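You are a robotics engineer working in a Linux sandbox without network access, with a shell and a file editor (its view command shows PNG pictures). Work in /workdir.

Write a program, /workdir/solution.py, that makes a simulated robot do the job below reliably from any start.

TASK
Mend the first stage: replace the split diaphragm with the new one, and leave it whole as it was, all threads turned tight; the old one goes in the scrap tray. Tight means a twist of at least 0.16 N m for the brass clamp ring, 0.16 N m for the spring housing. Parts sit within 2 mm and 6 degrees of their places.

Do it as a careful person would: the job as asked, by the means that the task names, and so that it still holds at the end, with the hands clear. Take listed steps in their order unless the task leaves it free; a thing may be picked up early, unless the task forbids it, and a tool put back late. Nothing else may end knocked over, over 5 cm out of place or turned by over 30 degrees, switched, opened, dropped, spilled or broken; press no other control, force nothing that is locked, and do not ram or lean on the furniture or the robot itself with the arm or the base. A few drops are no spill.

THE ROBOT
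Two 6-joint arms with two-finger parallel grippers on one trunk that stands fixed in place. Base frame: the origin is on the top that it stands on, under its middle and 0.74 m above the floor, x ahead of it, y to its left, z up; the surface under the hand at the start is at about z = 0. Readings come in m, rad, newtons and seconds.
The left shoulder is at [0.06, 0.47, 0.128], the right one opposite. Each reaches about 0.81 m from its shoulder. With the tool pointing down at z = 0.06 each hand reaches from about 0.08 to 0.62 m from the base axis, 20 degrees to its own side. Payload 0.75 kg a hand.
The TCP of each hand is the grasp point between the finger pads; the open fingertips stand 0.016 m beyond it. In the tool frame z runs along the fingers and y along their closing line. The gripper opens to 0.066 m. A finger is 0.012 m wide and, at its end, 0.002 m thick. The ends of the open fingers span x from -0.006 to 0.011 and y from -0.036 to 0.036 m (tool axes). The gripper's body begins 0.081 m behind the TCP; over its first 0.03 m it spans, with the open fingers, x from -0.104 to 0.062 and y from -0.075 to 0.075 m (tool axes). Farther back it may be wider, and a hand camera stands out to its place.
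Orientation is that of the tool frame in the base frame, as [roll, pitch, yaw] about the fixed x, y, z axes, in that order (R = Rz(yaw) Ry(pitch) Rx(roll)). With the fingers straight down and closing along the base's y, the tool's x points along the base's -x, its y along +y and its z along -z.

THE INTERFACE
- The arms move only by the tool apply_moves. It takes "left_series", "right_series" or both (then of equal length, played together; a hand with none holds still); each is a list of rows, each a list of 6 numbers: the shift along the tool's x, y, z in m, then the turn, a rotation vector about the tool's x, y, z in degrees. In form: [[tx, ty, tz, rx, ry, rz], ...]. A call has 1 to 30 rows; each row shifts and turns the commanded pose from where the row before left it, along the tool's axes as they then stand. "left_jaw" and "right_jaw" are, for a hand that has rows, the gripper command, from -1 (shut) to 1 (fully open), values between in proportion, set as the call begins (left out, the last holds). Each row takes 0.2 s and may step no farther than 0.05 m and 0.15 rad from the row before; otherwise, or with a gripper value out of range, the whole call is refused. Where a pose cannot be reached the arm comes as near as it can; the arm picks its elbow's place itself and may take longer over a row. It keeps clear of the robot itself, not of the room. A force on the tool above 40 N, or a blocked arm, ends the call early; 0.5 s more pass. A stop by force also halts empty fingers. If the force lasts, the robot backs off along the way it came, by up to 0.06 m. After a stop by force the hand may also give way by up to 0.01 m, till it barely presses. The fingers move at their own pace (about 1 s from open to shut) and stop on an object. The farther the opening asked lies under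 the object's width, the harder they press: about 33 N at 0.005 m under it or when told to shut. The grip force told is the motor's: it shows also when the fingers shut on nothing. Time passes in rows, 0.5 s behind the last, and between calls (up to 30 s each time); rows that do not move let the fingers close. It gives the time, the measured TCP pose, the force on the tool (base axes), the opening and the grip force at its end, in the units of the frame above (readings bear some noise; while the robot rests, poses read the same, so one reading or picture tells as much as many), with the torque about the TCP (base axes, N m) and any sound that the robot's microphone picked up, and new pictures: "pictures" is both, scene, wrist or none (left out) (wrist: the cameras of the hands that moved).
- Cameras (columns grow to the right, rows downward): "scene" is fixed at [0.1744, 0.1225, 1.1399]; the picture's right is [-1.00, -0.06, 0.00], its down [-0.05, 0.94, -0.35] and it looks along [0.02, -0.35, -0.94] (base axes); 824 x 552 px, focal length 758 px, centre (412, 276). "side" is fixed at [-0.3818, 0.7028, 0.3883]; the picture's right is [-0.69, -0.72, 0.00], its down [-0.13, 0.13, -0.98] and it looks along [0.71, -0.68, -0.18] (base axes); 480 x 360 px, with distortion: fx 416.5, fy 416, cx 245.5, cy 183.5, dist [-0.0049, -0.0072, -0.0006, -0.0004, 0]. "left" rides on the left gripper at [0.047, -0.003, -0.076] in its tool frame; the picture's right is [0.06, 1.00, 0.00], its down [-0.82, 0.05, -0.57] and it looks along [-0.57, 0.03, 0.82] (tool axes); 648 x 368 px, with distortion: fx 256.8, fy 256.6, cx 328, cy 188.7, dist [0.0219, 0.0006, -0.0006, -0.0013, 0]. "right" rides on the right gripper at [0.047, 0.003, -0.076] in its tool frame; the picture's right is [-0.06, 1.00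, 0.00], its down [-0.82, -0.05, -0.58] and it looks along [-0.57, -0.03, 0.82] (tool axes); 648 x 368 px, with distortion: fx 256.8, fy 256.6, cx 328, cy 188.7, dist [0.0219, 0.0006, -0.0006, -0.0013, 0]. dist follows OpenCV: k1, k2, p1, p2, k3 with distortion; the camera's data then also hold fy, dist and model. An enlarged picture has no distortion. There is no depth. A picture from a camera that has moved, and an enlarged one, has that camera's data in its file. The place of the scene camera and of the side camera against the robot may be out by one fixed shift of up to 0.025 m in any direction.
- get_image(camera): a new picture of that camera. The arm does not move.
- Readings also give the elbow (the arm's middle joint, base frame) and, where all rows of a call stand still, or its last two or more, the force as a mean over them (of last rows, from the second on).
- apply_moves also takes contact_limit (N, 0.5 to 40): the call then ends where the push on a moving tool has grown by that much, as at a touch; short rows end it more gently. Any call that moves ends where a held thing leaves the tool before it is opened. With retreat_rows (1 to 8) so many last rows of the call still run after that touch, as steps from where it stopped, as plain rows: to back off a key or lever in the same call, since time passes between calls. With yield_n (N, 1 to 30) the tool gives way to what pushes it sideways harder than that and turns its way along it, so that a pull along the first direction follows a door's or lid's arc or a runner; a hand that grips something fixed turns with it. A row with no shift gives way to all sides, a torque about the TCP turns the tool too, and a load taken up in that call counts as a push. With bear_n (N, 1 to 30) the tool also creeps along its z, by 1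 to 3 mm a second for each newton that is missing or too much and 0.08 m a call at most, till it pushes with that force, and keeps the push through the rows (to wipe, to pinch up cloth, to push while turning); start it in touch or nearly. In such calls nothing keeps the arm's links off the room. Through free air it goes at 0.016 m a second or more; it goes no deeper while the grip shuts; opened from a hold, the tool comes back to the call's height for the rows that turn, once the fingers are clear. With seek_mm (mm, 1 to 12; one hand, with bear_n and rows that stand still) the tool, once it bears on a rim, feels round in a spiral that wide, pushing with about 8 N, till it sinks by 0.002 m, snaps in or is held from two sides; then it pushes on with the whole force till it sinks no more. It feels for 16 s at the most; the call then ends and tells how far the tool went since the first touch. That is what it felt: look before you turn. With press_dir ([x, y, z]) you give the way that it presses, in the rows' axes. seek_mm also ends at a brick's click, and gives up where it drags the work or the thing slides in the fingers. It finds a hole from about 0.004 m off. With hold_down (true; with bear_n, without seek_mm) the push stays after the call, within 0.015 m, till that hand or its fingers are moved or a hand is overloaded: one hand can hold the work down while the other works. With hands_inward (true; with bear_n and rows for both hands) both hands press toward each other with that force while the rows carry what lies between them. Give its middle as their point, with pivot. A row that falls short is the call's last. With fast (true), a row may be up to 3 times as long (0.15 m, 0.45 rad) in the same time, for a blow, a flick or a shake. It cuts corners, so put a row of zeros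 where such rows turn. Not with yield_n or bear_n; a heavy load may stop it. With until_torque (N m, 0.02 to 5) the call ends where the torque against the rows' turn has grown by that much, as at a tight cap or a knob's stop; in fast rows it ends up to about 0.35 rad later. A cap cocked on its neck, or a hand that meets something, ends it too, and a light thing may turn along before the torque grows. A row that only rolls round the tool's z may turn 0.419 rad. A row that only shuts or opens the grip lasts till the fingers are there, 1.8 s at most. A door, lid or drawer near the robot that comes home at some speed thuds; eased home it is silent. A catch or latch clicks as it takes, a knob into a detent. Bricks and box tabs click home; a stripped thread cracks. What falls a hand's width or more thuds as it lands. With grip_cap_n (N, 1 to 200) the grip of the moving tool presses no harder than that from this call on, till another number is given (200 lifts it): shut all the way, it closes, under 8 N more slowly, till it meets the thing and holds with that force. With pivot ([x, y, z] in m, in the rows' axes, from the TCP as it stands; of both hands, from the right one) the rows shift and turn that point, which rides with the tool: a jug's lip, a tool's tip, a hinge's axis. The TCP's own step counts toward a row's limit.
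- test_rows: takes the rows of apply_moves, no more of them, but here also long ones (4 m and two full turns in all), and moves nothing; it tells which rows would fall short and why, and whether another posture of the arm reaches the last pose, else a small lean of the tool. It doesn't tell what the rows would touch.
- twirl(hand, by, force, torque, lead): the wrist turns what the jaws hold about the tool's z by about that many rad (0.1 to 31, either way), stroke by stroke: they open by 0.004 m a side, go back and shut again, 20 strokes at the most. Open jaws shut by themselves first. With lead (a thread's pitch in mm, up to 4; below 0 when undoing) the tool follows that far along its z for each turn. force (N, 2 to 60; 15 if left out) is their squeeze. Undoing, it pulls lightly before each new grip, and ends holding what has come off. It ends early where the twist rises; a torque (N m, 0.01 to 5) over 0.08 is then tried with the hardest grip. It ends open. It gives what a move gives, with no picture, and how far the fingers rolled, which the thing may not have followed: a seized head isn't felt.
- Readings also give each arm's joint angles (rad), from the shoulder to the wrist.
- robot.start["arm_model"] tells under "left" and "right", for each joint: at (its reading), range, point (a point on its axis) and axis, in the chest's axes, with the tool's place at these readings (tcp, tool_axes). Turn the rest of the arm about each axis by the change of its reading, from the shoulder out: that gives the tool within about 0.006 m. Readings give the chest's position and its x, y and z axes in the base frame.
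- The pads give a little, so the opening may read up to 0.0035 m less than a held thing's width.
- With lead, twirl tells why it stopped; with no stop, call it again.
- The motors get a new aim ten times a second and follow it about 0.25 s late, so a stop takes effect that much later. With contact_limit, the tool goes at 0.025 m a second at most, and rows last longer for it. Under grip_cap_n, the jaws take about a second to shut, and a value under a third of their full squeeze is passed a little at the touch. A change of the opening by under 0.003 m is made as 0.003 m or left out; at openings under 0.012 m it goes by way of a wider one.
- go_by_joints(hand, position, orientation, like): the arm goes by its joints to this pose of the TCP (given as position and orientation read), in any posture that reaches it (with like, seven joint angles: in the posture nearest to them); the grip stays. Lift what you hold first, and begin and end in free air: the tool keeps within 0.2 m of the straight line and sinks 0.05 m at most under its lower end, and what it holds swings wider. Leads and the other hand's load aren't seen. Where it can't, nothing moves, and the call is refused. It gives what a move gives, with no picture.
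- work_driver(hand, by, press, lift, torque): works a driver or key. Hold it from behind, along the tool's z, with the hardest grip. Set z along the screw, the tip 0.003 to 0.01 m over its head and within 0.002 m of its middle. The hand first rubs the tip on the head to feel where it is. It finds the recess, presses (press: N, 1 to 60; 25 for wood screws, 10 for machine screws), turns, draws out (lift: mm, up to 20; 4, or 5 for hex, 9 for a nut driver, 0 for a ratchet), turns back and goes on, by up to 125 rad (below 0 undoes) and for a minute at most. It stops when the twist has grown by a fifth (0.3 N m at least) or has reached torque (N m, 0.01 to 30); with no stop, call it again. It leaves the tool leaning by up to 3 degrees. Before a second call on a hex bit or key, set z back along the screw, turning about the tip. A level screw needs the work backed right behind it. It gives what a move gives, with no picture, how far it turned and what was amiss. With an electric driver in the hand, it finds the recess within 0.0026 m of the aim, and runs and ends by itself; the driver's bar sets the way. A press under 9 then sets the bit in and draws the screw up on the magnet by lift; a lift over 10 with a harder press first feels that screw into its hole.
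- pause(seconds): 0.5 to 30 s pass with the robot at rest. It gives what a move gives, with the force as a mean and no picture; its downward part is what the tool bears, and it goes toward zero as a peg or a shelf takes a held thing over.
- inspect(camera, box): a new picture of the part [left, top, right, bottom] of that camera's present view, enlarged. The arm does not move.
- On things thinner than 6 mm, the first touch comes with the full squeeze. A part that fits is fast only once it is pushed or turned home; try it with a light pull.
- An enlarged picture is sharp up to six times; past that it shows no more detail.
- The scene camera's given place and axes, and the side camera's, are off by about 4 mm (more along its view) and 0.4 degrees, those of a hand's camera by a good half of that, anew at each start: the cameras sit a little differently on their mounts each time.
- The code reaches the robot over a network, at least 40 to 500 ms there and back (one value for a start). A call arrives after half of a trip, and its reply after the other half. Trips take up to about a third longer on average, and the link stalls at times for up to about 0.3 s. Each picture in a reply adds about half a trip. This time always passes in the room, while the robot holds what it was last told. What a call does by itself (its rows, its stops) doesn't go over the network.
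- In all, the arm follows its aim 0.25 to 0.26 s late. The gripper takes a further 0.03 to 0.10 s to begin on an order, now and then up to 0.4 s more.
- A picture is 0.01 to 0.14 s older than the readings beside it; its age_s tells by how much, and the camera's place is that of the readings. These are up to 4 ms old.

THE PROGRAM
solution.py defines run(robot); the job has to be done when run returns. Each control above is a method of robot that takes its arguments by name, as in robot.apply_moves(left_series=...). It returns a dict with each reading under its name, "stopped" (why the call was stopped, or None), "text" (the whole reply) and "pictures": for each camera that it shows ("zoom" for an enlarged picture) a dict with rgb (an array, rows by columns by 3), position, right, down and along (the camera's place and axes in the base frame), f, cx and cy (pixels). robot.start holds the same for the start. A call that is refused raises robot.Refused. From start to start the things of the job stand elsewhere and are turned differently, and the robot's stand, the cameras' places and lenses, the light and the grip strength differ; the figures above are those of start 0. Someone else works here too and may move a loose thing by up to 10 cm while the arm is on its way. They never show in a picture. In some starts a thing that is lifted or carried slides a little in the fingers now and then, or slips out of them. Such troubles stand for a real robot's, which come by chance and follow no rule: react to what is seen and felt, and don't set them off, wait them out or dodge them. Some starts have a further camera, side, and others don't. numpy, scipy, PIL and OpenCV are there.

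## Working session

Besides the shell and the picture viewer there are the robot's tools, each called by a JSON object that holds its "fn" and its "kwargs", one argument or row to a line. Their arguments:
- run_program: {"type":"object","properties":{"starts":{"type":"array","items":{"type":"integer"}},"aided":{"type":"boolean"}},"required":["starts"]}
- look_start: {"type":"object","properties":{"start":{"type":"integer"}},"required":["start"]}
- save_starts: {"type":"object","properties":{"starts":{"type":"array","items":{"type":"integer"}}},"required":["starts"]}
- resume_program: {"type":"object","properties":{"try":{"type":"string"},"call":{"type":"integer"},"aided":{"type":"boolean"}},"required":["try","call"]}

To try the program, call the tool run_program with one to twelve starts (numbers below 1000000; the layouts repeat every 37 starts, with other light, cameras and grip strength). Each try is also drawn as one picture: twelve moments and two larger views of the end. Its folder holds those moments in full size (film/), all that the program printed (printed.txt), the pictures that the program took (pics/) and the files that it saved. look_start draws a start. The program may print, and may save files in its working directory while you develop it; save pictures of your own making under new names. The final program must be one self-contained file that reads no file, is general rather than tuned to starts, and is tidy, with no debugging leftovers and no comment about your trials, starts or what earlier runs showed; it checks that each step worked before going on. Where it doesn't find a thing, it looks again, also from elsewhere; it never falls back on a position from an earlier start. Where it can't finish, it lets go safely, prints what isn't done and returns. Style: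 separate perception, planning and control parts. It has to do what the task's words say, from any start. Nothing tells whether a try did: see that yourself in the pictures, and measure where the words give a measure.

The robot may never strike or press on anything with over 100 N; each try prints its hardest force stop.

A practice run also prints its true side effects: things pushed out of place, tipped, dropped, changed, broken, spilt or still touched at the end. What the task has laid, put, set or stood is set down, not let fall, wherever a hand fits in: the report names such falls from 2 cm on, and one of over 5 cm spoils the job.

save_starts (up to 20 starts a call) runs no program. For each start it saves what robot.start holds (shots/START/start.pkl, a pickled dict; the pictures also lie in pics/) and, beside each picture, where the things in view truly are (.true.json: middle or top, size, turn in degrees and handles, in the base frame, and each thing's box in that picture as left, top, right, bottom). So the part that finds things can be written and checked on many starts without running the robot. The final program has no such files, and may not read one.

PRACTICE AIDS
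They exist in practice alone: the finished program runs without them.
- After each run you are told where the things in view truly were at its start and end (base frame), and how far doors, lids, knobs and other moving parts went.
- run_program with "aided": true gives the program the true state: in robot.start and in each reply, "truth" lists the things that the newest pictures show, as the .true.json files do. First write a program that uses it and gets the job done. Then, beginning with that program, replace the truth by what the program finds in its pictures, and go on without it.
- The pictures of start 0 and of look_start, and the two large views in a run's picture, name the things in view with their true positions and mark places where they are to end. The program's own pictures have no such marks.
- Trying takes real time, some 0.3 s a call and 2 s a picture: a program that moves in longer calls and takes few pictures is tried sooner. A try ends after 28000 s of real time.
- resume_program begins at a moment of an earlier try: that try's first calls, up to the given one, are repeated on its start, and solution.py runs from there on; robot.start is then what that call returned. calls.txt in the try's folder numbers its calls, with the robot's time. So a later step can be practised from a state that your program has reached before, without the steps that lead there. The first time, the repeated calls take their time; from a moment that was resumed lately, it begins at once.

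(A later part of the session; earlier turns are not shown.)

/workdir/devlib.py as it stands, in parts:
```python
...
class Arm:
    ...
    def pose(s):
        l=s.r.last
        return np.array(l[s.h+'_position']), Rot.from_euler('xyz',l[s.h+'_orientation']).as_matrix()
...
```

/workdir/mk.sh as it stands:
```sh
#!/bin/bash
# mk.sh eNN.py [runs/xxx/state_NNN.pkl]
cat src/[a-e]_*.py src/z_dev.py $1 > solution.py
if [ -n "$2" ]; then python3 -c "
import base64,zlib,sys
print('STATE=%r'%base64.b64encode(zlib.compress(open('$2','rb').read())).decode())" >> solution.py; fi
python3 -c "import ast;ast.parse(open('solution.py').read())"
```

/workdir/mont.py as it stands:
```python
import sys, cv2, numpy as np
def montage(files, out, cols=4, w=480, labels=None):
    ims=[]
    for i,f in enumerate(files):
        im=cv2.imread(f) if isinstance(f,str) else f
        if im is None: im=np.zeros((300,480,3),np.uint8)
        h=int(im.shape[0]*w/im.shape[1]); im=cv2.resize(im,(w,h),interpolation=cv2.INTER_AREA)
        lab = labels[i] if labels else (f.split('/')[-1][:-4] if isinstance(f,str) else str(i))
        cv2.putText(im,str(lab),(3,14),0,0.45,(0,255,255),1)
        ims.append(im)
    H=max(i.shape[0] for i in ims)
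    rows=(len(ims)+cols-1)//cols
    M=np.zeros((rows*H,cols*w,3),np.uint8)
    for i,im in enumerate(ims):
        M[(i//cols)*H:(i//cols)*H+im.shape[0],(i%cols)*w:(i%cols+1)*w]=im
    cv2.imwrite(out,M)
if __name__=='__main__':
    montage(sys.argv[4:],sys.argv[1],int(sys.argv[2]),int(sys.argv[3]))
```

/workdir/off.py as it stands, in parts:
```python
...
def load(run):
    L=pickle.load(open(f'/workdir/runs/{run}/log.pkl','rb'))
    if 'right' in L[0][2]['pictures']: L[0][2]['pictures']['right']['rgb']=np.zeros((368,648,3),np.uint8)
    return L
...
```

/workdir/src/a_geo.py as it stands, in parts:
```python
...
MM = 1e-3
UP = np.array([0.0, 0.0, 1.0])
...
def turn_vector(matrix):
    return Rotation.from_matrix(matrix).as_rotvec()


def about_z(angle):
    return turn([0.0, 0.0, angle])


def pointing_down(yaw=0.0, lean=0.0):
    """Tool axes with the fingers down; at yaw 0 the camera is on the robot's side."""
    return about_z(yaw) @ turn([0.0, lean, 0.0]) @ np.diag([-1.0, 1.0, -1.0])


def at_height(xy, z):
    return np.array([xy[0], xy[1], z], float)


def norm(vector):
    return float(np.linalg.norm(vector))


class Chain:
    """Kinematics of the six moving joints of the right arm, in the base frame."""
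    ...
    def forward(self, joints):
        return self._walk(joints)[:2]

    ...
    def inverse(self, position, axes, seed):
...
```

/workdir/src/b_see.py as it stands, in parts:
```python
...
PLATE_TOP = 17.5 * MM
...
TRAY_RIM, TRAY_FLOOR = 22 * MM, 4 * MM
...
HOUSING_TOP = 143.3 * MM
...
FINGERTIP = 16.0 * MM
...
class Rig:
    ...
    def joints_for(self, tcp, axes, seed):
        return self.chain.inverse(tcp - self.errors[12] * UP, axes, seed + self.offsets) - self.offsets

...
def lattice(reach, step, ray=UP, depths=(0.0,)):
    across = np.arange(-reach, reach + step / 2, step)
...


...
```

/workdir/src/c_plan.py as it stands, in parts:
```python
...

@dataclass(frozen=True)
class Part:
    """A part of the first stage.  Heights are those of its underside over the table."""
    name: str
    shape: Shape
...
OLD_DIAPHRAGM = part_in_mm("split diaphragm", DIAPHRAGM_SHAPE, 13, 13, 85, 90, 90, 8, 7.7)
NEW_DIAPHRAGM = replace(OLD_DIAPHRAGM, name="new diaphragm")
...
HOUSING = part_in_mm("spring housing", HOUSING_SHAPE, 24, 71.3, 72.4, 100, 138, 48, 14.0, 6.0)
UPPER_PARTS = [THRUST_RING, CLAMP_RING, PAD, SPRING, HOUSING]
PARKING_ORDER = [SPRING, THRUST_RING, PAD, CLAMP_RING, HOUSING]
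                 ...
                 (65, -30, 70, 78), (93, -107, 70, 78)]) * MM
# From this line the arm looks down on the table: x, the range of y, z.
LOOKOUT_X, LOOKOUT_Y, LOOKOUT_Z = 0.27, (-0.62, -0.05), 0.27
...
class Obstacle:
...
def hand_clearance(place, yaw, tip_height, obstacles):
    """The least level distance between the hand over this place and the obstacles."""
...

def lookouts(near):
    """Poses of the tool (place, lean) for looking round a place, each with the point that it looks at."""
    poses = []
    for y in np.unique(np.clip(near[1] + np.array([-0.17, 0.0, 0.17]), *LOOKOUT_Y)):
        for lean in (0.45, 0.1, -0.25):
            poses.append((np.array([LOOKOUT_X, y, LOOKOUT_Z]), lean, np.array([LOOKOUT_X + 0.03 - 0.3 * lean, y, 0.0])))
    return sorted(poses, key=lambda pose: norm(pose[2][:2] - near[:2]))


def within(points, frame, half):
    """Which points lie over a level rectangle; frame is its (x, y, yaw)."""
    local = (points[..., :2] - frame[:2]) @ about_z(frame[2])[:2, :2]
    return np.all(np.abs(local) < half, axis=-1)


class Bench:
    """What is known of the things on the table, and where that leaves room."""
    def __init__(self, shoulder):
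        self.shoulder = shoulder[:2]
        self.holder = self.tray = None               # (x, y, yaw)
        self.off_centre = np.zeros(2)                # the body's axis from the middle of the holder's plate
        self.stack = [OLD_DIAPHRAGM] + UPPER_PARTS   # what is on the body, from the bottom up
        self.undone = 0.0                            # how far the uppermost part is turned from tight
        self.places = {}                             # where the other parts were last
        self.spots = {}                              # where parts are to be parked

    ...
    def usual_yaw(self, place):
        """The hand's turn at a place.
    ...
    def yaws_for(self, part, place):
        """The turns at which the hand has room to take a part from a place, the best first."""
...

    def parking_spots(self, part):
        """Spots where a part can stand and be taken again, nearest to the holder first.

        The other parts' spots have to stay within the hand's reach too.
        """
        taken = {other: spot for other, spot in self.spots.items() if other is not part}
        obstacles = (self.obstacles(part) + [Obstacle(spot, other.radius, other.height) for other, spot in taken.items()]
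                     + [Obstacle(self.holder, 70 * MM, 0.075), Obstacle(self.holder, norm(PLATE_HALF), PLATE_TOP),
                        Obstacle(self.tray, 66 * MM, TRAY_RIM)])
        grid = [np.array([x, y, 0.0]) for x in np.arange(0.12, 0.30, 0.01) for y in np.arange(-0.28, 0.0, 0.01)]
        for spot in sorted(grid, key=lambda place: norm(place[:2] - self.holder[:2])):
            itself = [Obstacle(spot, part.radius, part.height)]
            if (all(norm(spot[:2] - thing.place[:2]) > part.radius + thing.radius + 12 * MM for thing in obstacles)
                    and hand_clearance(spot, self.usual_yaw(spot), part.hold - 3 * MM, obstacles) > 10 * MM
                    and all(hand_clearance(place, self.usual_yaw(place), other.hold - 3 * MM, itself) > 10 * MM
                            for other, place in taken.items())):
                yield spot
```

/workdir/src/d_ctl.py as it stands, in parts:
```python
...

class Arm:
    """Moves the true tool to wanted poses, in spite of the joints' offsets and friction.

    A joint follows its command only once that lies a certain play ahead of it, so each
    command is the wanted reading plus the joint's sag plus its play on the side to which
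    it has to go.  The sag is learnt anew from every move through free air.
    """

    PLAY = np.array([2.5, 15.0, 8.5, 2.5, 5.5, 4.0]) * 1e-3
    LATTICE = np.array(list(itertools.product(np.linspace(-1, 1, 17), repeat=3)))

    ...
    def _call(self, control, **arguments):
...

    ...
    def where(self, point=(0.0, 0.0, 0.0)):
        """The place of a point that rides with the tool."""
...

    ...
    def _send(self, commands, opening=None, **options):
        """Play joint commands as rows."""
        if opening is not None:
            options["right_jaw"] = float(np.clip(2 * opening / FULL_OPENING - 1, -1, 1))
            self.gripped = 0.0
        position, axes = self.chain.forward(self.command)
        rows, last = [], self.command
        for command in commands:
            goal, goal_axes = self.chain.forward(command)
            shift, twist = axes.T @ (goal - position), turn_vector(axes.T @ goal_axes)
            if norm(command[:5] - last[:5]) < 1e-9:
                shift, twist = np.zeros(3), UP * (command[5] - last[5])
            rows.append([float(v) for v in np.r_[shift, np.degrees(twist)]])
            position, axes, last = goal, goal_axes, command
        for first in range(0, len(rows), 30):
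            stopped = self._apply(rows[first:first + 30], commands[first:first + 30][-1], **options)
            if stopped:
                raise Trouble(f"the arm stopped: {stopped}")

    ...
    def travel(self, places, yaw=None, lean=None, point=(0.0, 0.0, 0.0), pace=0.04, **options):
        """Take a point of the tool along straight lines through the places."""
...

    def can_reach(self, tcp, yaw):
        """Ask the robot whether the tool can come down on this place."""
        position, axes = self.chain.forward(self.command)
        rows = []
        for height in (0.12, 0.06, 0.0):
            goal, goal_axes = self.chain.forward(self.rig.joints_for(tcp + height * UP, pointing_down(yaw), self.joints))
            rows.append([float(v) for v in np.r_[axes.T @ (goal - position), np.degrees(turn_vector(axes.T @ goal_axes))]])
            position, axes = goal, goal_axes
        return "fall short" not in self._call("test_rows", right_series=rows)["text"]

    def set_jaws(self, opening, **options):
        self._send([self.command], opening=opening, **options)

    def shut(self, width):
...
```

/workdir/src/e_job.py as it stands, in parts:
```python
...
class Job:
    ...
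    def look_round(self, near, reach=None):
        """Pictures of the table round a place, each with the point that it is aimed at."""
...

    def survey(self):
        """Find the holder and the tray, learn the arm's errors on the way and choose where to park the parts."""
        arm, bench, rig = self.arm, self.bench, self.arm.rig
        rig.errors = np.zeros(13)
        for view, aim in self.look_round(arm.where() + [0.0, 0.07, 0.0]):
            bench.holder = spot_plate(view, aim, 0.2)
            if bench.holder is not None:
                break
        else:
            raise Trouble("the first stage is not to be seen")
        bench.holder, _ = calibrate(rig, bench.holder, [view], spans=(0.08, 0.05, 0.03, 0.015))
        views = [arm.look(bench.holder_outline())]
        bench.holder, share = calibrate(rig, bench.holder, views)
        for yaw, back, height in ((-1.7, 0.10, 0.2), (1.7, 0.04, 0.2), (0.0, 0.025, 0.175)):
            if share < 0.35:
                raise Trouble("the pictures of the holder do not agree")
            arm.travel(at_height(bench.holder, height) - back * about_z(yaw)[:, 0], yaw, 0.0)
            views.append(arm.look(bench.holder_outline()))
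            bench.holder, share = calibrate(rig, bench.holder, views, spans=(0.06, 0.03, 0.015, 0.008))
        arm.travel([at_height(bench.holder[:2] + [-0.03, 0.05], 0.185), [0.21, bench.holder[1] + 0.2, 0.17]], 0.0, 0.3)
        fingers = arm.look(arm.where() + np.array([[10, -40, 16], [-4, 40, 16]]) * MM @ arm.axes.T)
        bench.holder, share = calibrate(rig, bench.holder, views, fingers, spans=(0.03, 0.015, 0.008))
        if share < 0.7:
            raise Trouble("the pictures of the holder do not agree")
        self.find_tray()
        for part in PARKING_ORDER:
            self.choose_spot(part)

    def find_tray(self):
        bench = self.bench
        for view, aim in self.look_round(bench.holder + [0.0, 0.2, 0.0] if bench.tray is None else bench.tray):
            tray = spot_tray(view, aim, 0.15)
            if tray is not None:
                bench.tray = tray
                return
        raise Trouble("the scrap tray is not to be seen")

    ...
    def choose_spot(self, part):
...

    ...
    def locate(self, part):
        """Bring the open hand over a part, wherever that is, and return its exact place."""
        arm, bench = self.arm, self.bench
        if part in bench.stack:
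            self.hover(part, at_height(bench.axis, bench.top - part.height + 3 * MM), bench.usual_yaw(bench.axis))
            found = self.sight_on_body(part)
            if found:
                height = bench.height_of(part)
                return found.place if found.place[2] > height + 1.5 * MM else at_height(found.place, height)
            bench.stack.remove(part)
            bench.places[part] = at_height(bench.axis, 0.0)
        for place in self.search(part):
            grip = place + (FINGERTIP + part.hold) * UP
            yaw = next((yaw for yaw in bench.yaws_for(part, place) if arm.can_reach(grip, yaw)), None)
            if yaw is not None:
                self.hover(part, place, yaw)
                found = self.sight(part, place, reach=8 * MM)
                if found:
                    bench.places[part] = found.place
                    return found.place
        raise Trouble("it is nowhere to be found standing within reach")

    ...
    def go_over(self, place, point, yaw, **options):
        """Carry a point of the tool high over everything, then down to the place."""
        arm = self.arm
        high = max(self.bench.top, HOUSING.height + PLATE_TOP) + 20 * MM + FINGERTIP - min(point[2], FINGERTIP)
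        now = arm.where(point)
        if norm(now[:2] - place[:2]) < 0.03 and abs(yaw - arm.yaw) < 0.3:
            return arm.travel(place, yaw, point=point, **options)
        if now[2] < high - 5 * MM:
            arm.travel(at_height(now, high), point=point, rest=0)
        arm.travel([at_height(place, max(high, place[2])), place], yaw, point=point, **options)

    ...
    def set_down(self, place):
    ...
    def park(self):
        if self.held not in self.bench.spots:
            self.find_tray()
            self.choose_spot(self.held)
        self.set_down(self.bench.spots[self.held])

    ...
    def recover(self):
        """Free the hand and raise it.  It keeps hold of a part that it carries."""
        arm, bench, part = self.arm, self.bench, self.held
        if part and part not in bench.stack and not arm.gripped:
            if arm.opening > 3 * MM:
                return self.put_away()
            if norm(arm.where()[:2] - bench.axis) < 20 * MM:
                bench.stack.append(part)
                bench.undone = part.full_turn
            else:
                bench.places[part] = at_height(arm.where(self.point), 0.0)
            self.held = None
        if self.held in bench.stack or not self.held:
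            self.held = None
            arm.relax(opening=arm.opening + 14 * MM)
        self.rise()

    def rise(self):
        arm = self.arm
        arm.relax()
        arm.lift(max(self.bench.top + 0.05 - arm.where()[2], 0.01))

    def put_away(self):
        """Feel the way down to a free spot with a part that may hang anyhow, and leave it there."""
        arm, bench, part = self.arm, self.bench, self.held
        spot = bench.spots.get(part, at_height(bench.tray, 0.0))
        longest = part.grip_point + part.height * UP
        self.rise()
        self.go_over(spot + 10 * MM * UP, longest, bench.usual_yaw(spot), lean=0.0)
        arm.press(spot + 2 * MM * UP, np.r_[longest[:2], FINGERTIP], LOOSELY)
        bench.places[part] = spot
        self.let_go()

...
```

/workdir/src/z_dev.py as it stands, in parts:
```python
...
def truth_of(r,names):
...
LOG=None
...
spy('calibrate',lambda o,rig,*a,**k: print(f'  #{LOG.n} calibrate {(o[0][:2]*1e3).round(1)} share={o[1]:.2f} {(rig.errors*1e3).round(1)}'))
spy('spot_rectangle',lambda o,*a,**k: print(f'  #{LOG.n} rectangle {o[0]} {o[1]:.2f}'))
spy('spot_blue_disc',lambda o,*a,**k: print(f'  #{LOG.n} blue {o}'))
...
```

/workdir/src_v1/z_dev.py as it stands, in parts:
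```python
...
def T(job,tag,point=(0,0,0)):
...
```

```bash
cd /workdir && cat > sub.py <<'E'
def sub(path,a,b,cnt=1):
    s=open(path).read(); assert a in s,(path,a); open(path,'w').write(s.replace(a,b,cnt))
def between(path,a,b,new):
    s=open(path).read(); i=s.index(a); j=s.index(b,i+1); open(path,'w').write(s[:i]+new+s[j:])
E
python3 - <<'E'
from sub import *
p='src/c_plan.py'
between(p,'def lookouts(','def within(','''def lookouts(near):
    """Poses of the tool (place, lean) for looking round a place, each with the point that it looks at."""
    aims = np.clip(near[:2] + lattice(1.0, 1.0)[:, :2] * [0.11, 0.17], *LOOKOUT_RANGE)
    for x, y in sorted(np.unique(aims, axis=0), key=lambda aim: norm(aim - near[:2])):
        yield np.array([LOOKOUT_X, y, LOOKOUT_Z]), (LOOKOUT_X + 0.03 - x) / 0.3, np.array([x, y, 0.0])


''')
between(p,'# From this line','\n\n@dataclass\nclass Obstacle','''LOOKOUT_X, LOOKOUT_Z = 0.27, 0.26              # the line from which the hand looks down on the table
LOOKOUT_RANGE = (0.18, -0.62), (0.38, -0.05)   # what it can aim at from there
''')
p='src/e_job.py'
sub(p,'''        high = max(self.bench.top, HOUSING.height + PLATE_TOP) + 20 * MM + FINGERTIP - min(point[2], FINGERTIP)
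''','''        high = (self.bench.top if self.held else HOUSING_TOP) + 20 * MM + max(FINGERTIP - point[2], 0.0)
''')
sub(p,'''        spot = bench.spots.get(part, at_height(bench.tray, 0.0))
        longest = part.grip_point + part.height * UP
        self.rise()
''','''        self.rise()
        if part not in bench.spots:
            self.choose_spot(part)
        spot, longest = bench.spots[part], part.grip_point + part.height * UP
''')
sub(p,'self.look_round(arm.where() + [0.0, 0.07, 0.0])','self.look_round(np.r_[bench.shoulder + [0.19, 0.14], 0.0])')
E
cat off.py | head -30; cat > t16.py <<'E'
from off import *
import time
L=load('023_start0'); ch=Chain(L[0][2])
for near in([0.27,-0.33],[0.2,-0.12],[0.3,-0.5]):
    print([ (round(p[1],2),round(l,2),round(ch.inverse(p,pointing_down(0,l),ch.home)[4],2)) for p,l,a in lookouts(np.array(near))])
for d in sorted(glob.glob('runs/022_*')):
    L=pickle.load(open(d+'/log.pkl','rb')); tr={}
    for e in L[:14]: tr.update({t['name']:t for t in e[2].get('truth',[])})
    b=Bench(ch.points[0]); b.holder=np.r_[tr['first stage body']['centre'][:2],1.57]; b.tray=np.r_[tr['scrap tray']['centre'][:2],0]; t=time.time()
    for part in PARKING_ORDER+[NEW_DIAPHRAGM]:
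        s=next((s for s in b.parking_spots(part) if not(s[0]<0.16 and s[1]>-0.14) and not(s[0]<0.19 and s[1]>-0.08)),None)
        if s is None: print('no room',part.name)
        else: b.spots[part]=s
    b.places=dict(b.spots); b.stack=[]; b.places[NEW_DIAPHRAGM]=at_height(tr['new diaphragm']['centre'],0.017); b.places[OLD_DIAPHRAGM]=at_height(b.tray,0.004)
    dy=[]
    for part in [NEW_DIAPHRAGM]+UPPER_PARTS:
        dy.append(round(b.yaws_for(part,b.places[part])[0]-b.usual_yaw(b.places[part]),1)); b.places.pop(part); b.stack.append(part)
    print(d[9:],[tuple((s[:2]*100).round().astype(int).tolist()) for s in b.spots.values()],[float(v) for v in dy],round(time.time()-t,1))
E
python3 t16.py | sed 's/np.float64//g'
```

```text
# offline helpers on top of src
import pickle,sys,glob,time
exec(''.join(open(f).read() for f in sorted(glob.glob('/workdir/src/[a-e]_*.py'))))
np.set_printoptions(precision=3, suppress=True, linewidth=170)
from mont import montage
def load(run):
    L=pickle.load(open(f'/workdir/runs/{run}/log.pkl','rb'))
    if 'right' in L[0][2]['pictures']: L[0][2]['pictures']['right']['rgb']=np.zeros((368,648,3),np.uint8)
    return L
def pic(run,L,i):
    P=L[i][2]['pictures']; name=list(P)[0]; d=dict(P[name]); d['rgb']=cv2.imread(f'/workdir/runs/{run}/c{i:03d}_{name}.png')[:,:,::-1]; return d
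def seedq(L,i):
    while 'right_joint angles' not in L[i][2]: i-=1
    return np.array(L[i][2]['right_joint angles'])[Chain.MOVING]
def wid(L,i):
    while 'right_gripper_width' not in L[i][2]: i-=1
    return L[i][2]['right_gripper_width']
def getview(run,L,i,rig): return View(pic(run,L,i),rig,seedq(L,i),wid(L,i))
def draw(im,uv,col=(0,255,0),s=1,r=12):
    for u in np.asarray(uv).reshape(-1,2):
        if np.all(np.abs(u)<5000): cv2.circle(im,(int((u[0]+.5)*s*16-8),int((u[1]+.5)*s*16-8)),r,col,-1,cv2.LINE_AA,4)
def bgr(v,s=1):
    im=np.clip(v.rgb[:,:,::-1],0,255).astype(np.uint8).copy()
    return cv2.resize(im,None,fx=s,fy=s,interpolation=cv2.INTER_CUBIC) if s!=1 else im
def hit(v,uv,z):
    n=(np.asarray(uv,float)-v.centre)/v.focal
    if v.distortion is not None: n=cv2.undistortPoints(n.reshape(-1,1,2),np.eye(3),np.array(v.distortion,float)).reshape(n.shape)
    d=np.concatenate([n,np.ones(n.shape[:-1]+(1,))],-1)@v.axes.T
    return v.position+d*((z-v.position[2])/d[...,2:3])
def truth(r): return {t['name']:t for t in r.get('truth',[])}
[((-0.33), (0.1), (1.74)), ((-0.33), (0.4), (1.96)), ((-0.33), (-0.27), (1.48)), ((-0.5), (0.1), (1.78)), ((-0.16), (0.1), (1.76)), ((-0.5), (0.4), (2.0)), ((-0.16), (0.4), (1.96)), ((-0.5), (-0.27), (1.48)), ((-0.16), (-0.27), (1.53))]
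[((-0.12), (0.33), (1.95)), ((-0.12), (0.4), (1.99)), ((-0.05), (0.33), (2.12)), ((-0.05), (0.4), (2.17)), ((-0.12), (-0.03), (1.71)), ((-0.05), (-0.03), (1.84)), ((-0.29), (0.33), (1.9)), ((-0.29), (0.4), (1.95)), ((-0.29), (-0.03), (1.64))]
[((-0.5), (0.0), (1.7)), ((-0.5), (-0.27), (1.48)), ((-0.5), (0.37), (1.98)), ((-0.62), (0.0), (1.67)), ((-0.62), (-0.27), (1.48)), ((-0.62), (0.37), (1.94)), ((-0.33), (0.0), (1.67)), ((-0.33), (-0.27), (1.48)), ((-0.33), (0.37), (1.94))]
no room new diaphragm
start10 [(13, -25), (15, -19), (18, -15), (17, -10), (26, -4)] [0.0, 0.0, 0.0, 0.0, 0.0, 0.0] 0.1
no room new diaphragm
start11 [(12, -26), (14, -20), (20, -16), (17, -10), (20, -4)] [0.0, 0.0, 0.0, 0.0, 0.0, 0.0] 0.1
no room new diaphragm
start12 [(12, -26), (13, -21), (15, -17), (17, -13), (20, -7)] [0.0, 0.0, 0.0, 0.0, 0.0, 0.0] 0.1
start13 [(27, -20), (12, -28), (14, -23), (19, -18), (18, -10), (28, 0)] [0.0, 0.0, 0.0, 0.0, 0.0, 0.0] 0.1
no room new diaphragm
start14 [(13, -26), (15, -20), (17, -16), (18, -12), (23, -6)] [0.0, 0.0, 0.0, 0.0, 0.0, 0.0] 0.1
start15 [(15, -25), (17, -20), (12, -28), (24, -15), (23, -7), (16, -15)] [0.0, 0.0, 0.0, 0.0, 0.0, 0.0] 0.1
no room new diaphragm
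start2 [(12, -27), (14, -21), (18, -15), (18, -10), (26, -4)] [0.0, 0.0, 0.0, 0.0, 0.0, 0.0] 0.1
no room new diaphragm
start4 [(12, -24), (14, -18), (18, -14), (19, -9), (27, -4)] [0.0, 0.0, 0.0, 0.0, 0.0, 0.0] 0.1
no room new diaphragm
start6 [(13, -24), (15, -18), (18, -14), (17, -9), (26, -3)] [0.0, 0.0, 0.0, 0.0, 0.0, 0.0] 0.1
no room new diaphragm
start7 [(12, -25), (13, -20), (15, -16), (17, -12), (22, -6)] [0.0, 0.0, 0.0, 0.0, 0.0, 0.0] 0.1
no room new diaphragm
start8 [(12, -26), (13, -21), (15, -17), (17, -13), (20, -7)] [0.0, 0.0, 0.0, 0.0, 0.0, 0.0] 0.1
no room new diaphragm
start9 [(13, -27), (15, -21), (17, -17), (21, -14), (22, -7)] [0.0, 0.0, 0.0, 0.0, 0.0, 0.0] 0.1
```

```bash
cd /workdir && python3 - <<'E'
from sub import *
p='src/c_plan.py'
sub(p,'(0.38, -0.05)  ','(0.38, -0.10)  ')
sub(p,'# where parts are to be parked','# where they are to stand when off the body')
p='src/e_job.py'
sub(p,'''                bench.tray = tray
''','''                bench.tray = tray
                bench.spots[OLD_DIAPHRAGM] = at_height(tray, TRAY_FLOOR) - [0.01, 0.0, 0.0]
''')
sub(p,'''                    bench.places[part] = found.place
''','''                    bench.places[part] = found.place
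                    bench.spots.setdefault(part, found.place)
''')
sub(p,'''        self.find_tray()
        self.set_down(at_height(bench.tray, TRAY_FLOOR) - [0.01, 0.0, 0.0])
''','''        self.find_tray()
        self.park()
''')
sub(p,'''        if part not in bench.spots:
            self.choose_spot(part)
        spot, longest''','''        if part not in bench.spots:
            self.choose_spot(part)
        spot, longest''')
sub(p,'''        if self.held not in self.bench.spots:
            self.find_tray()
            self.choose_spot(self.held)
''','''        if self.held not in self.bench.spots:
            self.find_tray()
            self.choose_spot(self.held)
''')
sub('t16.py',"    for part in PARKING_ORDER+[NEW_DIAPHRAGM]:","    b.spots[OLD_DIAPHRAGM]=at_height(b.tray,0.004)-[0.01,0,0]\n    for part in PARKING_ORDER:")
sub('src/z_dev.py',"print(f'  #{LOG.n} rectangle {o[0]} {o[1]:.2f}'))","print(f'  #{LOG.n} rectangle {o[0]} {o[1]:.2f} | '+truth_of(LOG,['scrap tray','first stage body'])))")
E
python3 t16.py | tail -12; ./mk.sh e20.py
```

```text
start10 [(30, -13), (13, -25), (15, -19), (18, -15), (17, -10), (26, -4)] [0.0, 0.0, 0.0, 0.0, 0.0, 0.0] 0.1
start11 [(29, -10), (12, -26), (14, -20), (20, -16), (17, -10), (20, -4)] [0.0, 0.0, 0.0, 0.0, 0.0, 0.0] 0.1
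start12 [(30, -13), (12, -26), (13, -21), (15, -17), (17, -13), (20, -6)] [0.0, 0.0, 0.0, 0.0, 0.0, 0.0] 0.1
start13 [(30, -10), (27, -20), (12, -28), (14, -23), (19, -18), (18, -10)] [0.0, 0.0, 0.0, 0.0, 0.0, 0.0] 0.1
start14 [(31, -14), (13, -26), (15, -20), (17, -16), (18, -12), (23, -6)] [0.0, 0.0, 0.0, 0.0, 0.0, 0.0] 0.1
start15 [(34, -10), (15, -25), (17, -20), (12, -28), (24, -15), (23, -6)] [0.0, 0.0, 0.0, 0.0, 0.0, 0.0] 0.1
start2 [(30, -13), (12, -27), (14, -21), (18, -15), (18, -10), (26, -4)] [0.0, 0.0, 0.0, 0.0, 0.0, 0.0] 0.1
start4 [(30, -13), (12, -24), (14, -18), (18, -14), (19, -9), (27, -4)] [0.0, 0.0, 0.0, 0.0, 0.0, 0.0] 0.1
start6 [(29, -12), (13, -24), (15, -18), (18, -14), (17, -9), (26, -3)] [0.0, 0.0, 0.0, 0.0, 0.0, 0.0] 0.1
start7 [(30, -14), (12, -25), (13, -20), (15, -16), (17, -12), (22, -6)] [0.0, 0.0, 0.0, 0.0, 0.0, 0.0] 0.1
start8 [(30, -13), (12, -26), (13, -21), (15, -17), (17, -13), (20, -7)] [0.0, 0.0, 0.0, 0.0, 0.0, 0.0] 0.1
start9 [(32, -10), (13, -27), (15, -21), (17, -17), (21, -14), (21, -6)] [0.0, 0.0, 0.0, 0.0, 0.0, 0.0] 0.1
```

```bash
cd /workdir && python3 - <<'E'
from sub import *
p='src/c_plan.py'
between(p,"        for spot in sorted(grid","@@@" ,"") if False else None
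s=open(p).read(); i=s.index("        for spot in sorted(grid")
s=s[:i]+'''        grid.sort(key=lambda place: norm(place[:2] - self.holder[:2]))
        for margin, spot in itertools.product((10 * MM, 3 * MM), grid):
            itself = [Obstacle(spot, part.radius, part.height)]
            if (all(norm(spot[:2] - thing.place[:2]) > part.radius + thing.radius + margin for thing in obstacles)
                    and hand_clearance(spot, self.usual_yaw(spot), part.hold - 3 * MM, obstacles) > margin
                    and all(hand_clearance(place, self.usual_yaw(place), other.hold - 3 * MM, itself) > margin
                            for other, place in taken.items())):
                yield spot
'''
open(p,'w').write(s)
E
cat > t17.py <<'E'
from off import *
L=load('023_start0'); ch=Chain(L[0][2]); rng=np.random.default_rng(0); bad=0; H=[]
for k in range(150):
    b=Bench(ch.points[0]); a=rng.normal(0,0.045); R=about_z(a)[:2,:2]; f=lambda p: R@(np.array(p)-b.shoulder)+b.shoulder
    b.holder=np.r_[f([rng.uniform(.26,.295),rng.uniform(-.352,-.295)]),1.57]; b.tray=np.r_[f([rng.uniform(.295,.355),rng.uniform(-.15,-.095)]),0]
    b.spots[OLD_DIAPHRAGM]=at_height(b.tray,0.004)-[0.01,0,0]
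    def ok(s):
        s=R.T@(s[:2]-b.shoulder)+b.shoulder
        return not(s[0]<0.16 and s[1]>-0.14) and not(s[0]<0.19 and s[1]>-0.08) and s[1]<-0.01
    for part in PARKING_ORDER:
        s=next((s for s in b.parking_spots(part) if ok(s)),None)
        if s is None: bad+=1; print('no room',part.name,b.holder,b.tray,a)
        else: b.spots[part]=s
    H.append(b.spots.get(HOUSING,np.zeros(3)))
print(bad,np.percentile(H,[5,50,95],axis=0))
E
python3 t17.py
```

```text
no room spring housing [ 0.265 -0.309  1.57 ] [ 0.307 -0.117  0.   ] -0.028047350814180846
no room spring housing [ 0.259 -0.302  1.57 ] [ 0.314 -0.1    0.   ] 0.016705233798131647
no room spring housing [ 0.252 -0.298  1.57 ] [ 0.336 -0.104  0.   ] 0.04890738531457635
no room spring housing [ 0.261 -0.291  1.57 ] [ 0.293 -0.095  0.   ] 0.03304114182834178
no room spring housing [ 0.278 -0.301  1.57 ] [ 0.289 -0.107  0.   ] 0.034641938309435905
no room spring housing [ 0.251 -0.279  1.57 ] [ 0.304 -0.098  0.   ] 0.08780512849845518
no room spring housing [ 0.284 -0.317  1.57 ] [ 0.283 -0.088  0.   ] 0.057757798458918264
no room spring housing [ 0.26  -0.337  1.57 ] [ 0.286 -0.112  0.   ] 0.03880107830789599
no room spring housing [ 0.256 -0.295  1.57 ] [ 0.278 -0.12   0.   ] 0.07006850800522324
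no room spring housing [ 0.256 -0.34   1.57 ] [ 0.281 -0.103  0.   ] 0.043943719380868926
no room spring housing [ 0.278 -0.319  1.57 ] [ 0.279 -0.088  0.   ] 0.08328162509781667
11 [[ 0.    -0.11   0.   ]
 [ 0.225 -0.06   0.   ]
 [ 0.28   0.     0.   ]]
```

```bash
cd /workdir && cat > e25.py <<'E'
def main(r):
    job=Job(r); r.job=job; arm=job.arm; job.bench.holder=np.array([0.28,-0.32,1.57])
    arm.travel([0.27,-0.12,0.26],0.0,0.1)
    for y in np.arange(0.08,-0.2,-0.03):
        print('>> y=%.2f'%y,' '.join(''.join('RL'[k] if arm.can_reach(np.array([x,y,0.025]),yaw) else '.' for k,yaw in enumerate((np.arctan2(y+.47,x-.06),np.pi/2))) for x in np.arange(0.1,0.37,0.03)))
    r._r.test_rows(right_series=[[0.0]*6])
    arm.can_reach(np.array([0.28,0.08,0.025]),np.pi/2); print('>>',r.log[-1][2]['text'][:600])
    arm.can_reach(np.array([0.13,-0.08,0.025]),1.4); print('>>',r.log[-1][2]['text'][:600])
E
./mk.sh e25.py
```

```text
(no output)
```

{"fn": "run_program", "kwargs": {
  "starts": [5],
  "aided": true
}}

```text
start 5: the program ran to its end; ended at 6 s after 9 calls; force stops 0; side effects: none; picture: runs/025_start5/film.png
truly, at the start (base frame, m): first stage body middle [0.283, -0.334, 0.045], turned -102.0 degrees; new diaphragm middle [0.271, -0.535, 0.023], turned -109.0 degrees; spring housing middle [0.283, -0.334, 0.108], turned -102.0 degrees; reducer scrap top [0.32, -0.135, 0.004], turned -82.0 degrees; first stage leaflet middle [0.493, -0.335, 0.133], turned -91.0 degrees; orange towel middle [0.247, 0.31, 0.019], its own corners [[0.218, 0.262, 0.003], [0.162, 0.346, 0.003], [0.197, 0.359, 0.04], [0.371, 0.226, 0.003]], 36% lying open; new part board middle [0.268, -0.534, 0.009], turned -109.0 degrees
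truly, at the end (base frame, m): first stage body middle [0.283, -0.334, 0.045], turned -102.0 degrees; new diaphragm middle [0.271, -0.535, 0.023], turned -109.0 degrees; spring housing middle [0.283, -0.334, 0.108], turned -102.0 degrees; reducer scrap top [0.32, -0.135, 0.004], turned -82.0 degrees; scrap tray middle [0.32, -0.135, 0.011], turned -82.0 degrees; orange towel middle [0.247, 0.31, 0.019], its own corners [[0.218, 0.262, 0.003], [0.162, 0.346, 0.003], [0.197, 0.359, 0.04], [0.371, 0.226, 0.003]], 36% lying open; first stage leaflet middle [0.493, -0.335, 0.133], turned -91.0 degrees
```

```bash
cd /workdir && grep -A3 ">>\|Trace" runs/025_start5/out.txt | cut -c1-500
```

```text
Traceback (most recent call last):
  File "solution.py", line 1574, in run
    try: main(r)
         ~~~~^^^
--
    print('>> y=%.2f'%y,' '.join(''.join('RL'[k] if arm.can_reach(np.array([x,y,0.025]),yaw) else '.' for k,yaw in enumerate((np.arctan2(y+.47,x-.06),np.pi/2))) for x in np.arange(0.1,0.37,0.03)))
                        ~~~~~~~~^^^^^^^^^^^^^^^^^^^^^^^^^^^^^^^^^^^^^^^^^^^^^^^^^^^^^^^^^^^^^^^^^^^^^^^^^^^^^^^^^^^^^^^^^^^^^^^^^^^^^^^^^^^^^^^^^^^^^^^^^^^^^^^^^^^^^^^^^^^^^^^^^^^^^^^^^^^^^^^^^^^
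  File "solution.py", line 1583, in <genexpr>
    print('>> y=%.2f'%y,' '.join(''.join('RL'[k] if arm.can_reach(np.array([x,y,0.025]),yaw) else '.' for k,yaw in enumerate((np.arctan2(y+.47,x-.06),np.pi/2))) for x in np.arange(0.1,0.37,0.03)))
                                 ~~~~~~~^^^^^^^^^^^^^^^^^^^^^^^^^^^^^^^^^^^^^^^^^^^^^^^^^^^^^^^^^^^^^^^^^^^^^^^^^^^^^^^^^^^^^^^^^^^^^^^^^^^^^^^^^^^^^^^^^^^^^^^^
  File "solution.py", line 1583, in <genexpr>
    print('>> y=%.2f'%y,' '.join(''.join('RL'[k] if arm.can_reach(np.array([x,y,0.025]),yaw) else '.' for k,yaw in enumerate((np.arctan2(y+.47,x-.06),np.pi/2))) for x in np.arange(0.1,0.37,0.03)))
                                                    ~~~~~~~~~~~~~^^^^^^^^^^^^^^^^^^^^^^^^^^^
  File "solution.py", line 1012, in can_reach
    goal, goal_axes = self.chain.forward(self.rig.joints_for(tcp + height * UP, pointing_down(yaw), self.joints))
```

```bash
cd /workdir && python3 - <<'E'
from sub import *
between('src/d_ctl.py','    def can_reach','    def set_jaws','''    def can_reach(self, tcp, yaw):
        """Ask the robot whether the tool can come down on this place."""
        poses, joints = [self.chain.forward(self.command)], self.joints
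        try:
            for height in (0.12, 0.06, 0.0):
                joints = self.rig.joints_for(tcp + height * UP, pointing_down(yaw), joints)
                poses.append(self.chain.forward(joints))
            rows = [row_between(first, second) for first, second in zip(poses, poses[1:])]
            return "fall short" not in self._call("test_rows", right_series=rows)["text"]
        except Trouble:
            return False

''')
between('src/d_ctl.py','        position, axes = self.chain.forward(self.command)\n        rows, last','        for first in range(0, len(rows), 30)','''        rows = []
        for last, command in zip([self.command] + commands, commands):
            if norm(command[:5] - last[:5]) < 1e-9:
                rows.append([0.0] * 5 + [float(np.degrees(command[5] - last[5]))])
            else:
                rows.append(row_between(self.chain.forward(last), self.chain.forward(command)))
''')
sub('src/d_ctl.py','''

class Arm:''','''

def row_between(pose, goal):
    """The row of apply_moves that leads from one pose (place, axes) to another."""
    shift, twist = pose[1].T @ (goal[0] - pose[0]), turn_vector(pose[1].T @ goal[1])
    return [float(v) for v in np.r_[shift, np.degrees(twist)]]


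class Arm:''')
E
sed -i 's/arm.can_reach(np.array(\[0.28,0.08/arm.can_reach(np.array([0.28,0.03/' e25.py; ./mk.sh e25.py
```

```text
(no output)
```

{"fn": "run_program", "kwargs": {
  "starts": [5],
  "aided": true
}}

```text
start 5: the program ran to its end; ended at 66 s after 184 calls; force stops 0; side effects: none; picture: runs/026_start5/film.png
truly, at the start (base frame, m): first stage body middle [0.283, -0.334, 0.045], turned -102.0 degrees; new diaphragm middle [0.271, -0.535, 0.023], turned -109.0 degrees; spring housing middle [0.283, -0.334, 0.108], turned -102.0 degrees; reducer scrap top [0.32, -0.135, 0.004], turned -82.0 degrees; first stage leaflet middle [0.493, -0.335, 0.133], turned -91.0 degrees; orange towel middle [0.247, 0.31, 0.019], its own corners [[0.218, 0.262, 0.003], [0.162, 0.346, 0.003], [0.197, 0.359, 0.04], [0.371, 0.226, 0.003]], 36% lying open; new part board middle [0.268, -0.534, 0.009], turned -109.0 degrees
truly, at the end (base frame, m): first stage body middle [0.283, -0.334, 0.045], turned -102.0 degrees; new diaphragm middle [0.271, -0.535, 0.023], turned -109.0 degrees; spring housing middle [0.283, -0.334, 0.108], turned -102.0 degrees; reducer scrap top [0.32, -0.135, 0.004], turned -82.0 degrees; scrap tray middle [0.32, -0.135, 0.011], turned -82.0 degrees; orange towel middle [0.247, 0.31, 0.019], its own corners [[0.218, 0.262, 0.003], [0.162, 0.346, 0.003], [0.197, 0.359, 0.04], [0.371, 0.226, 0.003]], 36% lying open; first stage leaflet middle [0.493, -0.335, 0.133], turned -91.0 degrees
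```

```bash
cd /workdir && grep  ">>\|Trace" runs/026_start5/out.txt | cut -c1-600
```

```text
>> y=0.08 .. .. .. RL .. .. .. .. .. ..
>> y=0.05 .. .. .. RL RL RL RL .. .. ..
>> y=0.02 .. .. .. RL RL RL RL RL RL ..
>> y=-0.01 .. .. .. RL RL RL RL RL RL RL
>> y=-0.04 .. .. .. RL RL RL RL RL RL RL
>> y=-0.07 .. .. RL RL RL RL RL RL RL RL
>> y=-0.10 .. .. RL RL RL RL RL RL RL RL
>> y=-0.13 .. .. RL RL RL RL RL RL RL RL
>> y=-0.16 .. .. RL RL RL RL RL RL RL RL
>> y=-0.19 .. RL RL RL RL RL RL RL RL RL
>> every row is in reach
>> right hand would fall short: row 1, 2, 3 (row 1: the arm would meet the robot's body; short by 0.025 m and 0.192 rad; no clear posture reaches the last pose from here; it does with the tool turned by [-0.157, 0.209, 0.0] rad about the base axes)
```

```bash
cd /workdir && ls && wc -l src/*.py && cat mk.sh && cat src/a_geo.py
```

```text
a1.py
a2.py
a3.py
a4.py
dev2.py
devlib.py
drift.py
e1.py
e10.py
e11.py
e2.py
e20.py
e21.py
e22.py
e23.py
e24.py
e25.py
e3.py
e4.py
e5.py
e6.py
e7.py
e8.py
e9.py
ev.py
fails.sh
fin.py
fitstat.py
hy.py
lag.py
last.sh
mk.sh
mont.py
o.sh
off.py
pics
plot.py
runs
shapes0.py
shots
solution.py
src
src_v1
src_v2
start0
sub.py
t1.py
t10.py
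t11.py
t12.py
t13.py
t14.py
t15.py
t16.py
t17.py
t2.py
t3.py
t4.py
t5.py
t6.py
t7.py
t8.py
t9.py
vis.py
   98 src/a_geo.py
  468 src/b_see.py
  168 src/c_plan.py
  297 src/d_ctl.py
  451 src/e_job.py
  101 src/z_dev.py
 1583 total
#!/bin/bash
# mk.sh eNN.py [runs/xxx/state_NNN.pkl]
cat src/[a-e]_*.py src/z_dev.py $1 > solution.py
if [ -n "$2" ]; then python3 -c "
import base64,zlib,sys
print('STATE=%r'%base64.b64encode(zlib.compress(open('$2','rb').read())).decode())" >> solution.py; fi
python3 -c "import ast;ast.parse(open('solution.py').read())"
"""Replace the split diaphragm of a regulator's first stage, using the right arm.

The file has four parts: geometry, perception, planning and control.  The job at
the end strings them together.  Lengths are in metres and angles in radians.
"""
import itertools
from contextlib import suppress
from dataclasses import dataclass, replace
from functools import partial

import cv2
import numpy as np
from scipy.ndimage import gaussian_filter1d, map_coordinates
from scipy.optimize import least_squares
from scipy.spatial.transform import Rotation

MM = 1e-3
UP = np.array([0.0, 0.0, 1.0])


class Trouble(Exception):
    """A step could not be done."""


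# =============================================================================
# Geometry
# =============================================================================

def turn(vector):
    """Rotation matrix of a rotation vector."""
    return cv2.Rodrigues(np.asarray(vector, float))[0]


def turn_vector(matrix):
    return Rotation.from_matrix(matrix).as_rotvec()


def about_z(angle):
    return turn([0.0, 0.0, angle])


def pointing_down(yaw=0.0, lean=0.0):
    """Tool axes with the fingers down; at yaw 0 the camera is on the robot's side."""
    return about_z(yaw) @ turn([0.0, lean, 0.0]) @ np.diag([-1.0, 1.0, -1.0])


def at_height(xy, z):
    return np.array([xy[0], xy[1], z], float)


def norm(vector):
    return float(np.linalg.norm(vector))


class Chain:
    """Kinematics of the six moving joints of the right arm, in the base frame."""

    MOVING = [0, 1, 3, 4, 5, 6]

    def __init__(self, start):
        model = start["arm_model"]["right"]
        chest = np.array(start["chest position"], float)
        self.home = np.array(model["at"], float)[self.MOVING]
        self.points = np.array(model["point"], float)[self.MOVING] + chest
        axes = np.array(model["axis"], float)[self.MOVING]
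        self.axes = axes / np.linalg.norm(axes, axis=1, keepdims=True)
        self.tcp = np.array(model["tcp"], float) + chest
        self.tool = Rotation.from_matrix(np.array(model["tool_axes"], float).T).as_matrix()

    def _walk(self, joints):
        rot, shift, frames = np.eye(3), np.zeros(3), []
        for point, axis, angle in zip(self.points, self.axes, joints - self.home):
            frames.append((rot @ point + shift, rot @ axis))
            step = turn(axis * angle)
            shift = shift + rot @ (point - step @ point)
            rot = rot @ step
        return rot @ self.tcp + shift, rot @ self.tool, frames

    def forward(self, joints):
        return self._walk(joints)[:2]

    def jacobian(self, joints, point=(0.0, 0.0, 0.0)):
        """Motion of a point that rides with the tool, and the tool's turn, per joint."""
        tcp, axes, frames = self._walk(joints)
        origins, directions = (np.array(column) for column in zip(*frames))
        return np.vstack([np.cross(directions, tcp + axes @ point - origins).T, directions.T])

    def inverse(self, position, axes, seed):
        joints = np.array(seed, float)
        for _ in range(40):
            tcp, now = self.forward(joints)
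            error = np.r_[position - tcp, turn_vector(axes @ now.T)]
            if norm(error) < 1e-7:
                return joints
            step = np.linalg.lstsq(self.jacobian(joints), error, rcond=1e-6)[0]
            joints += step * min(1.0, 0.4 / np.abs(step).max())
        raise Trouble("a pose is out of the arm's reach")
```

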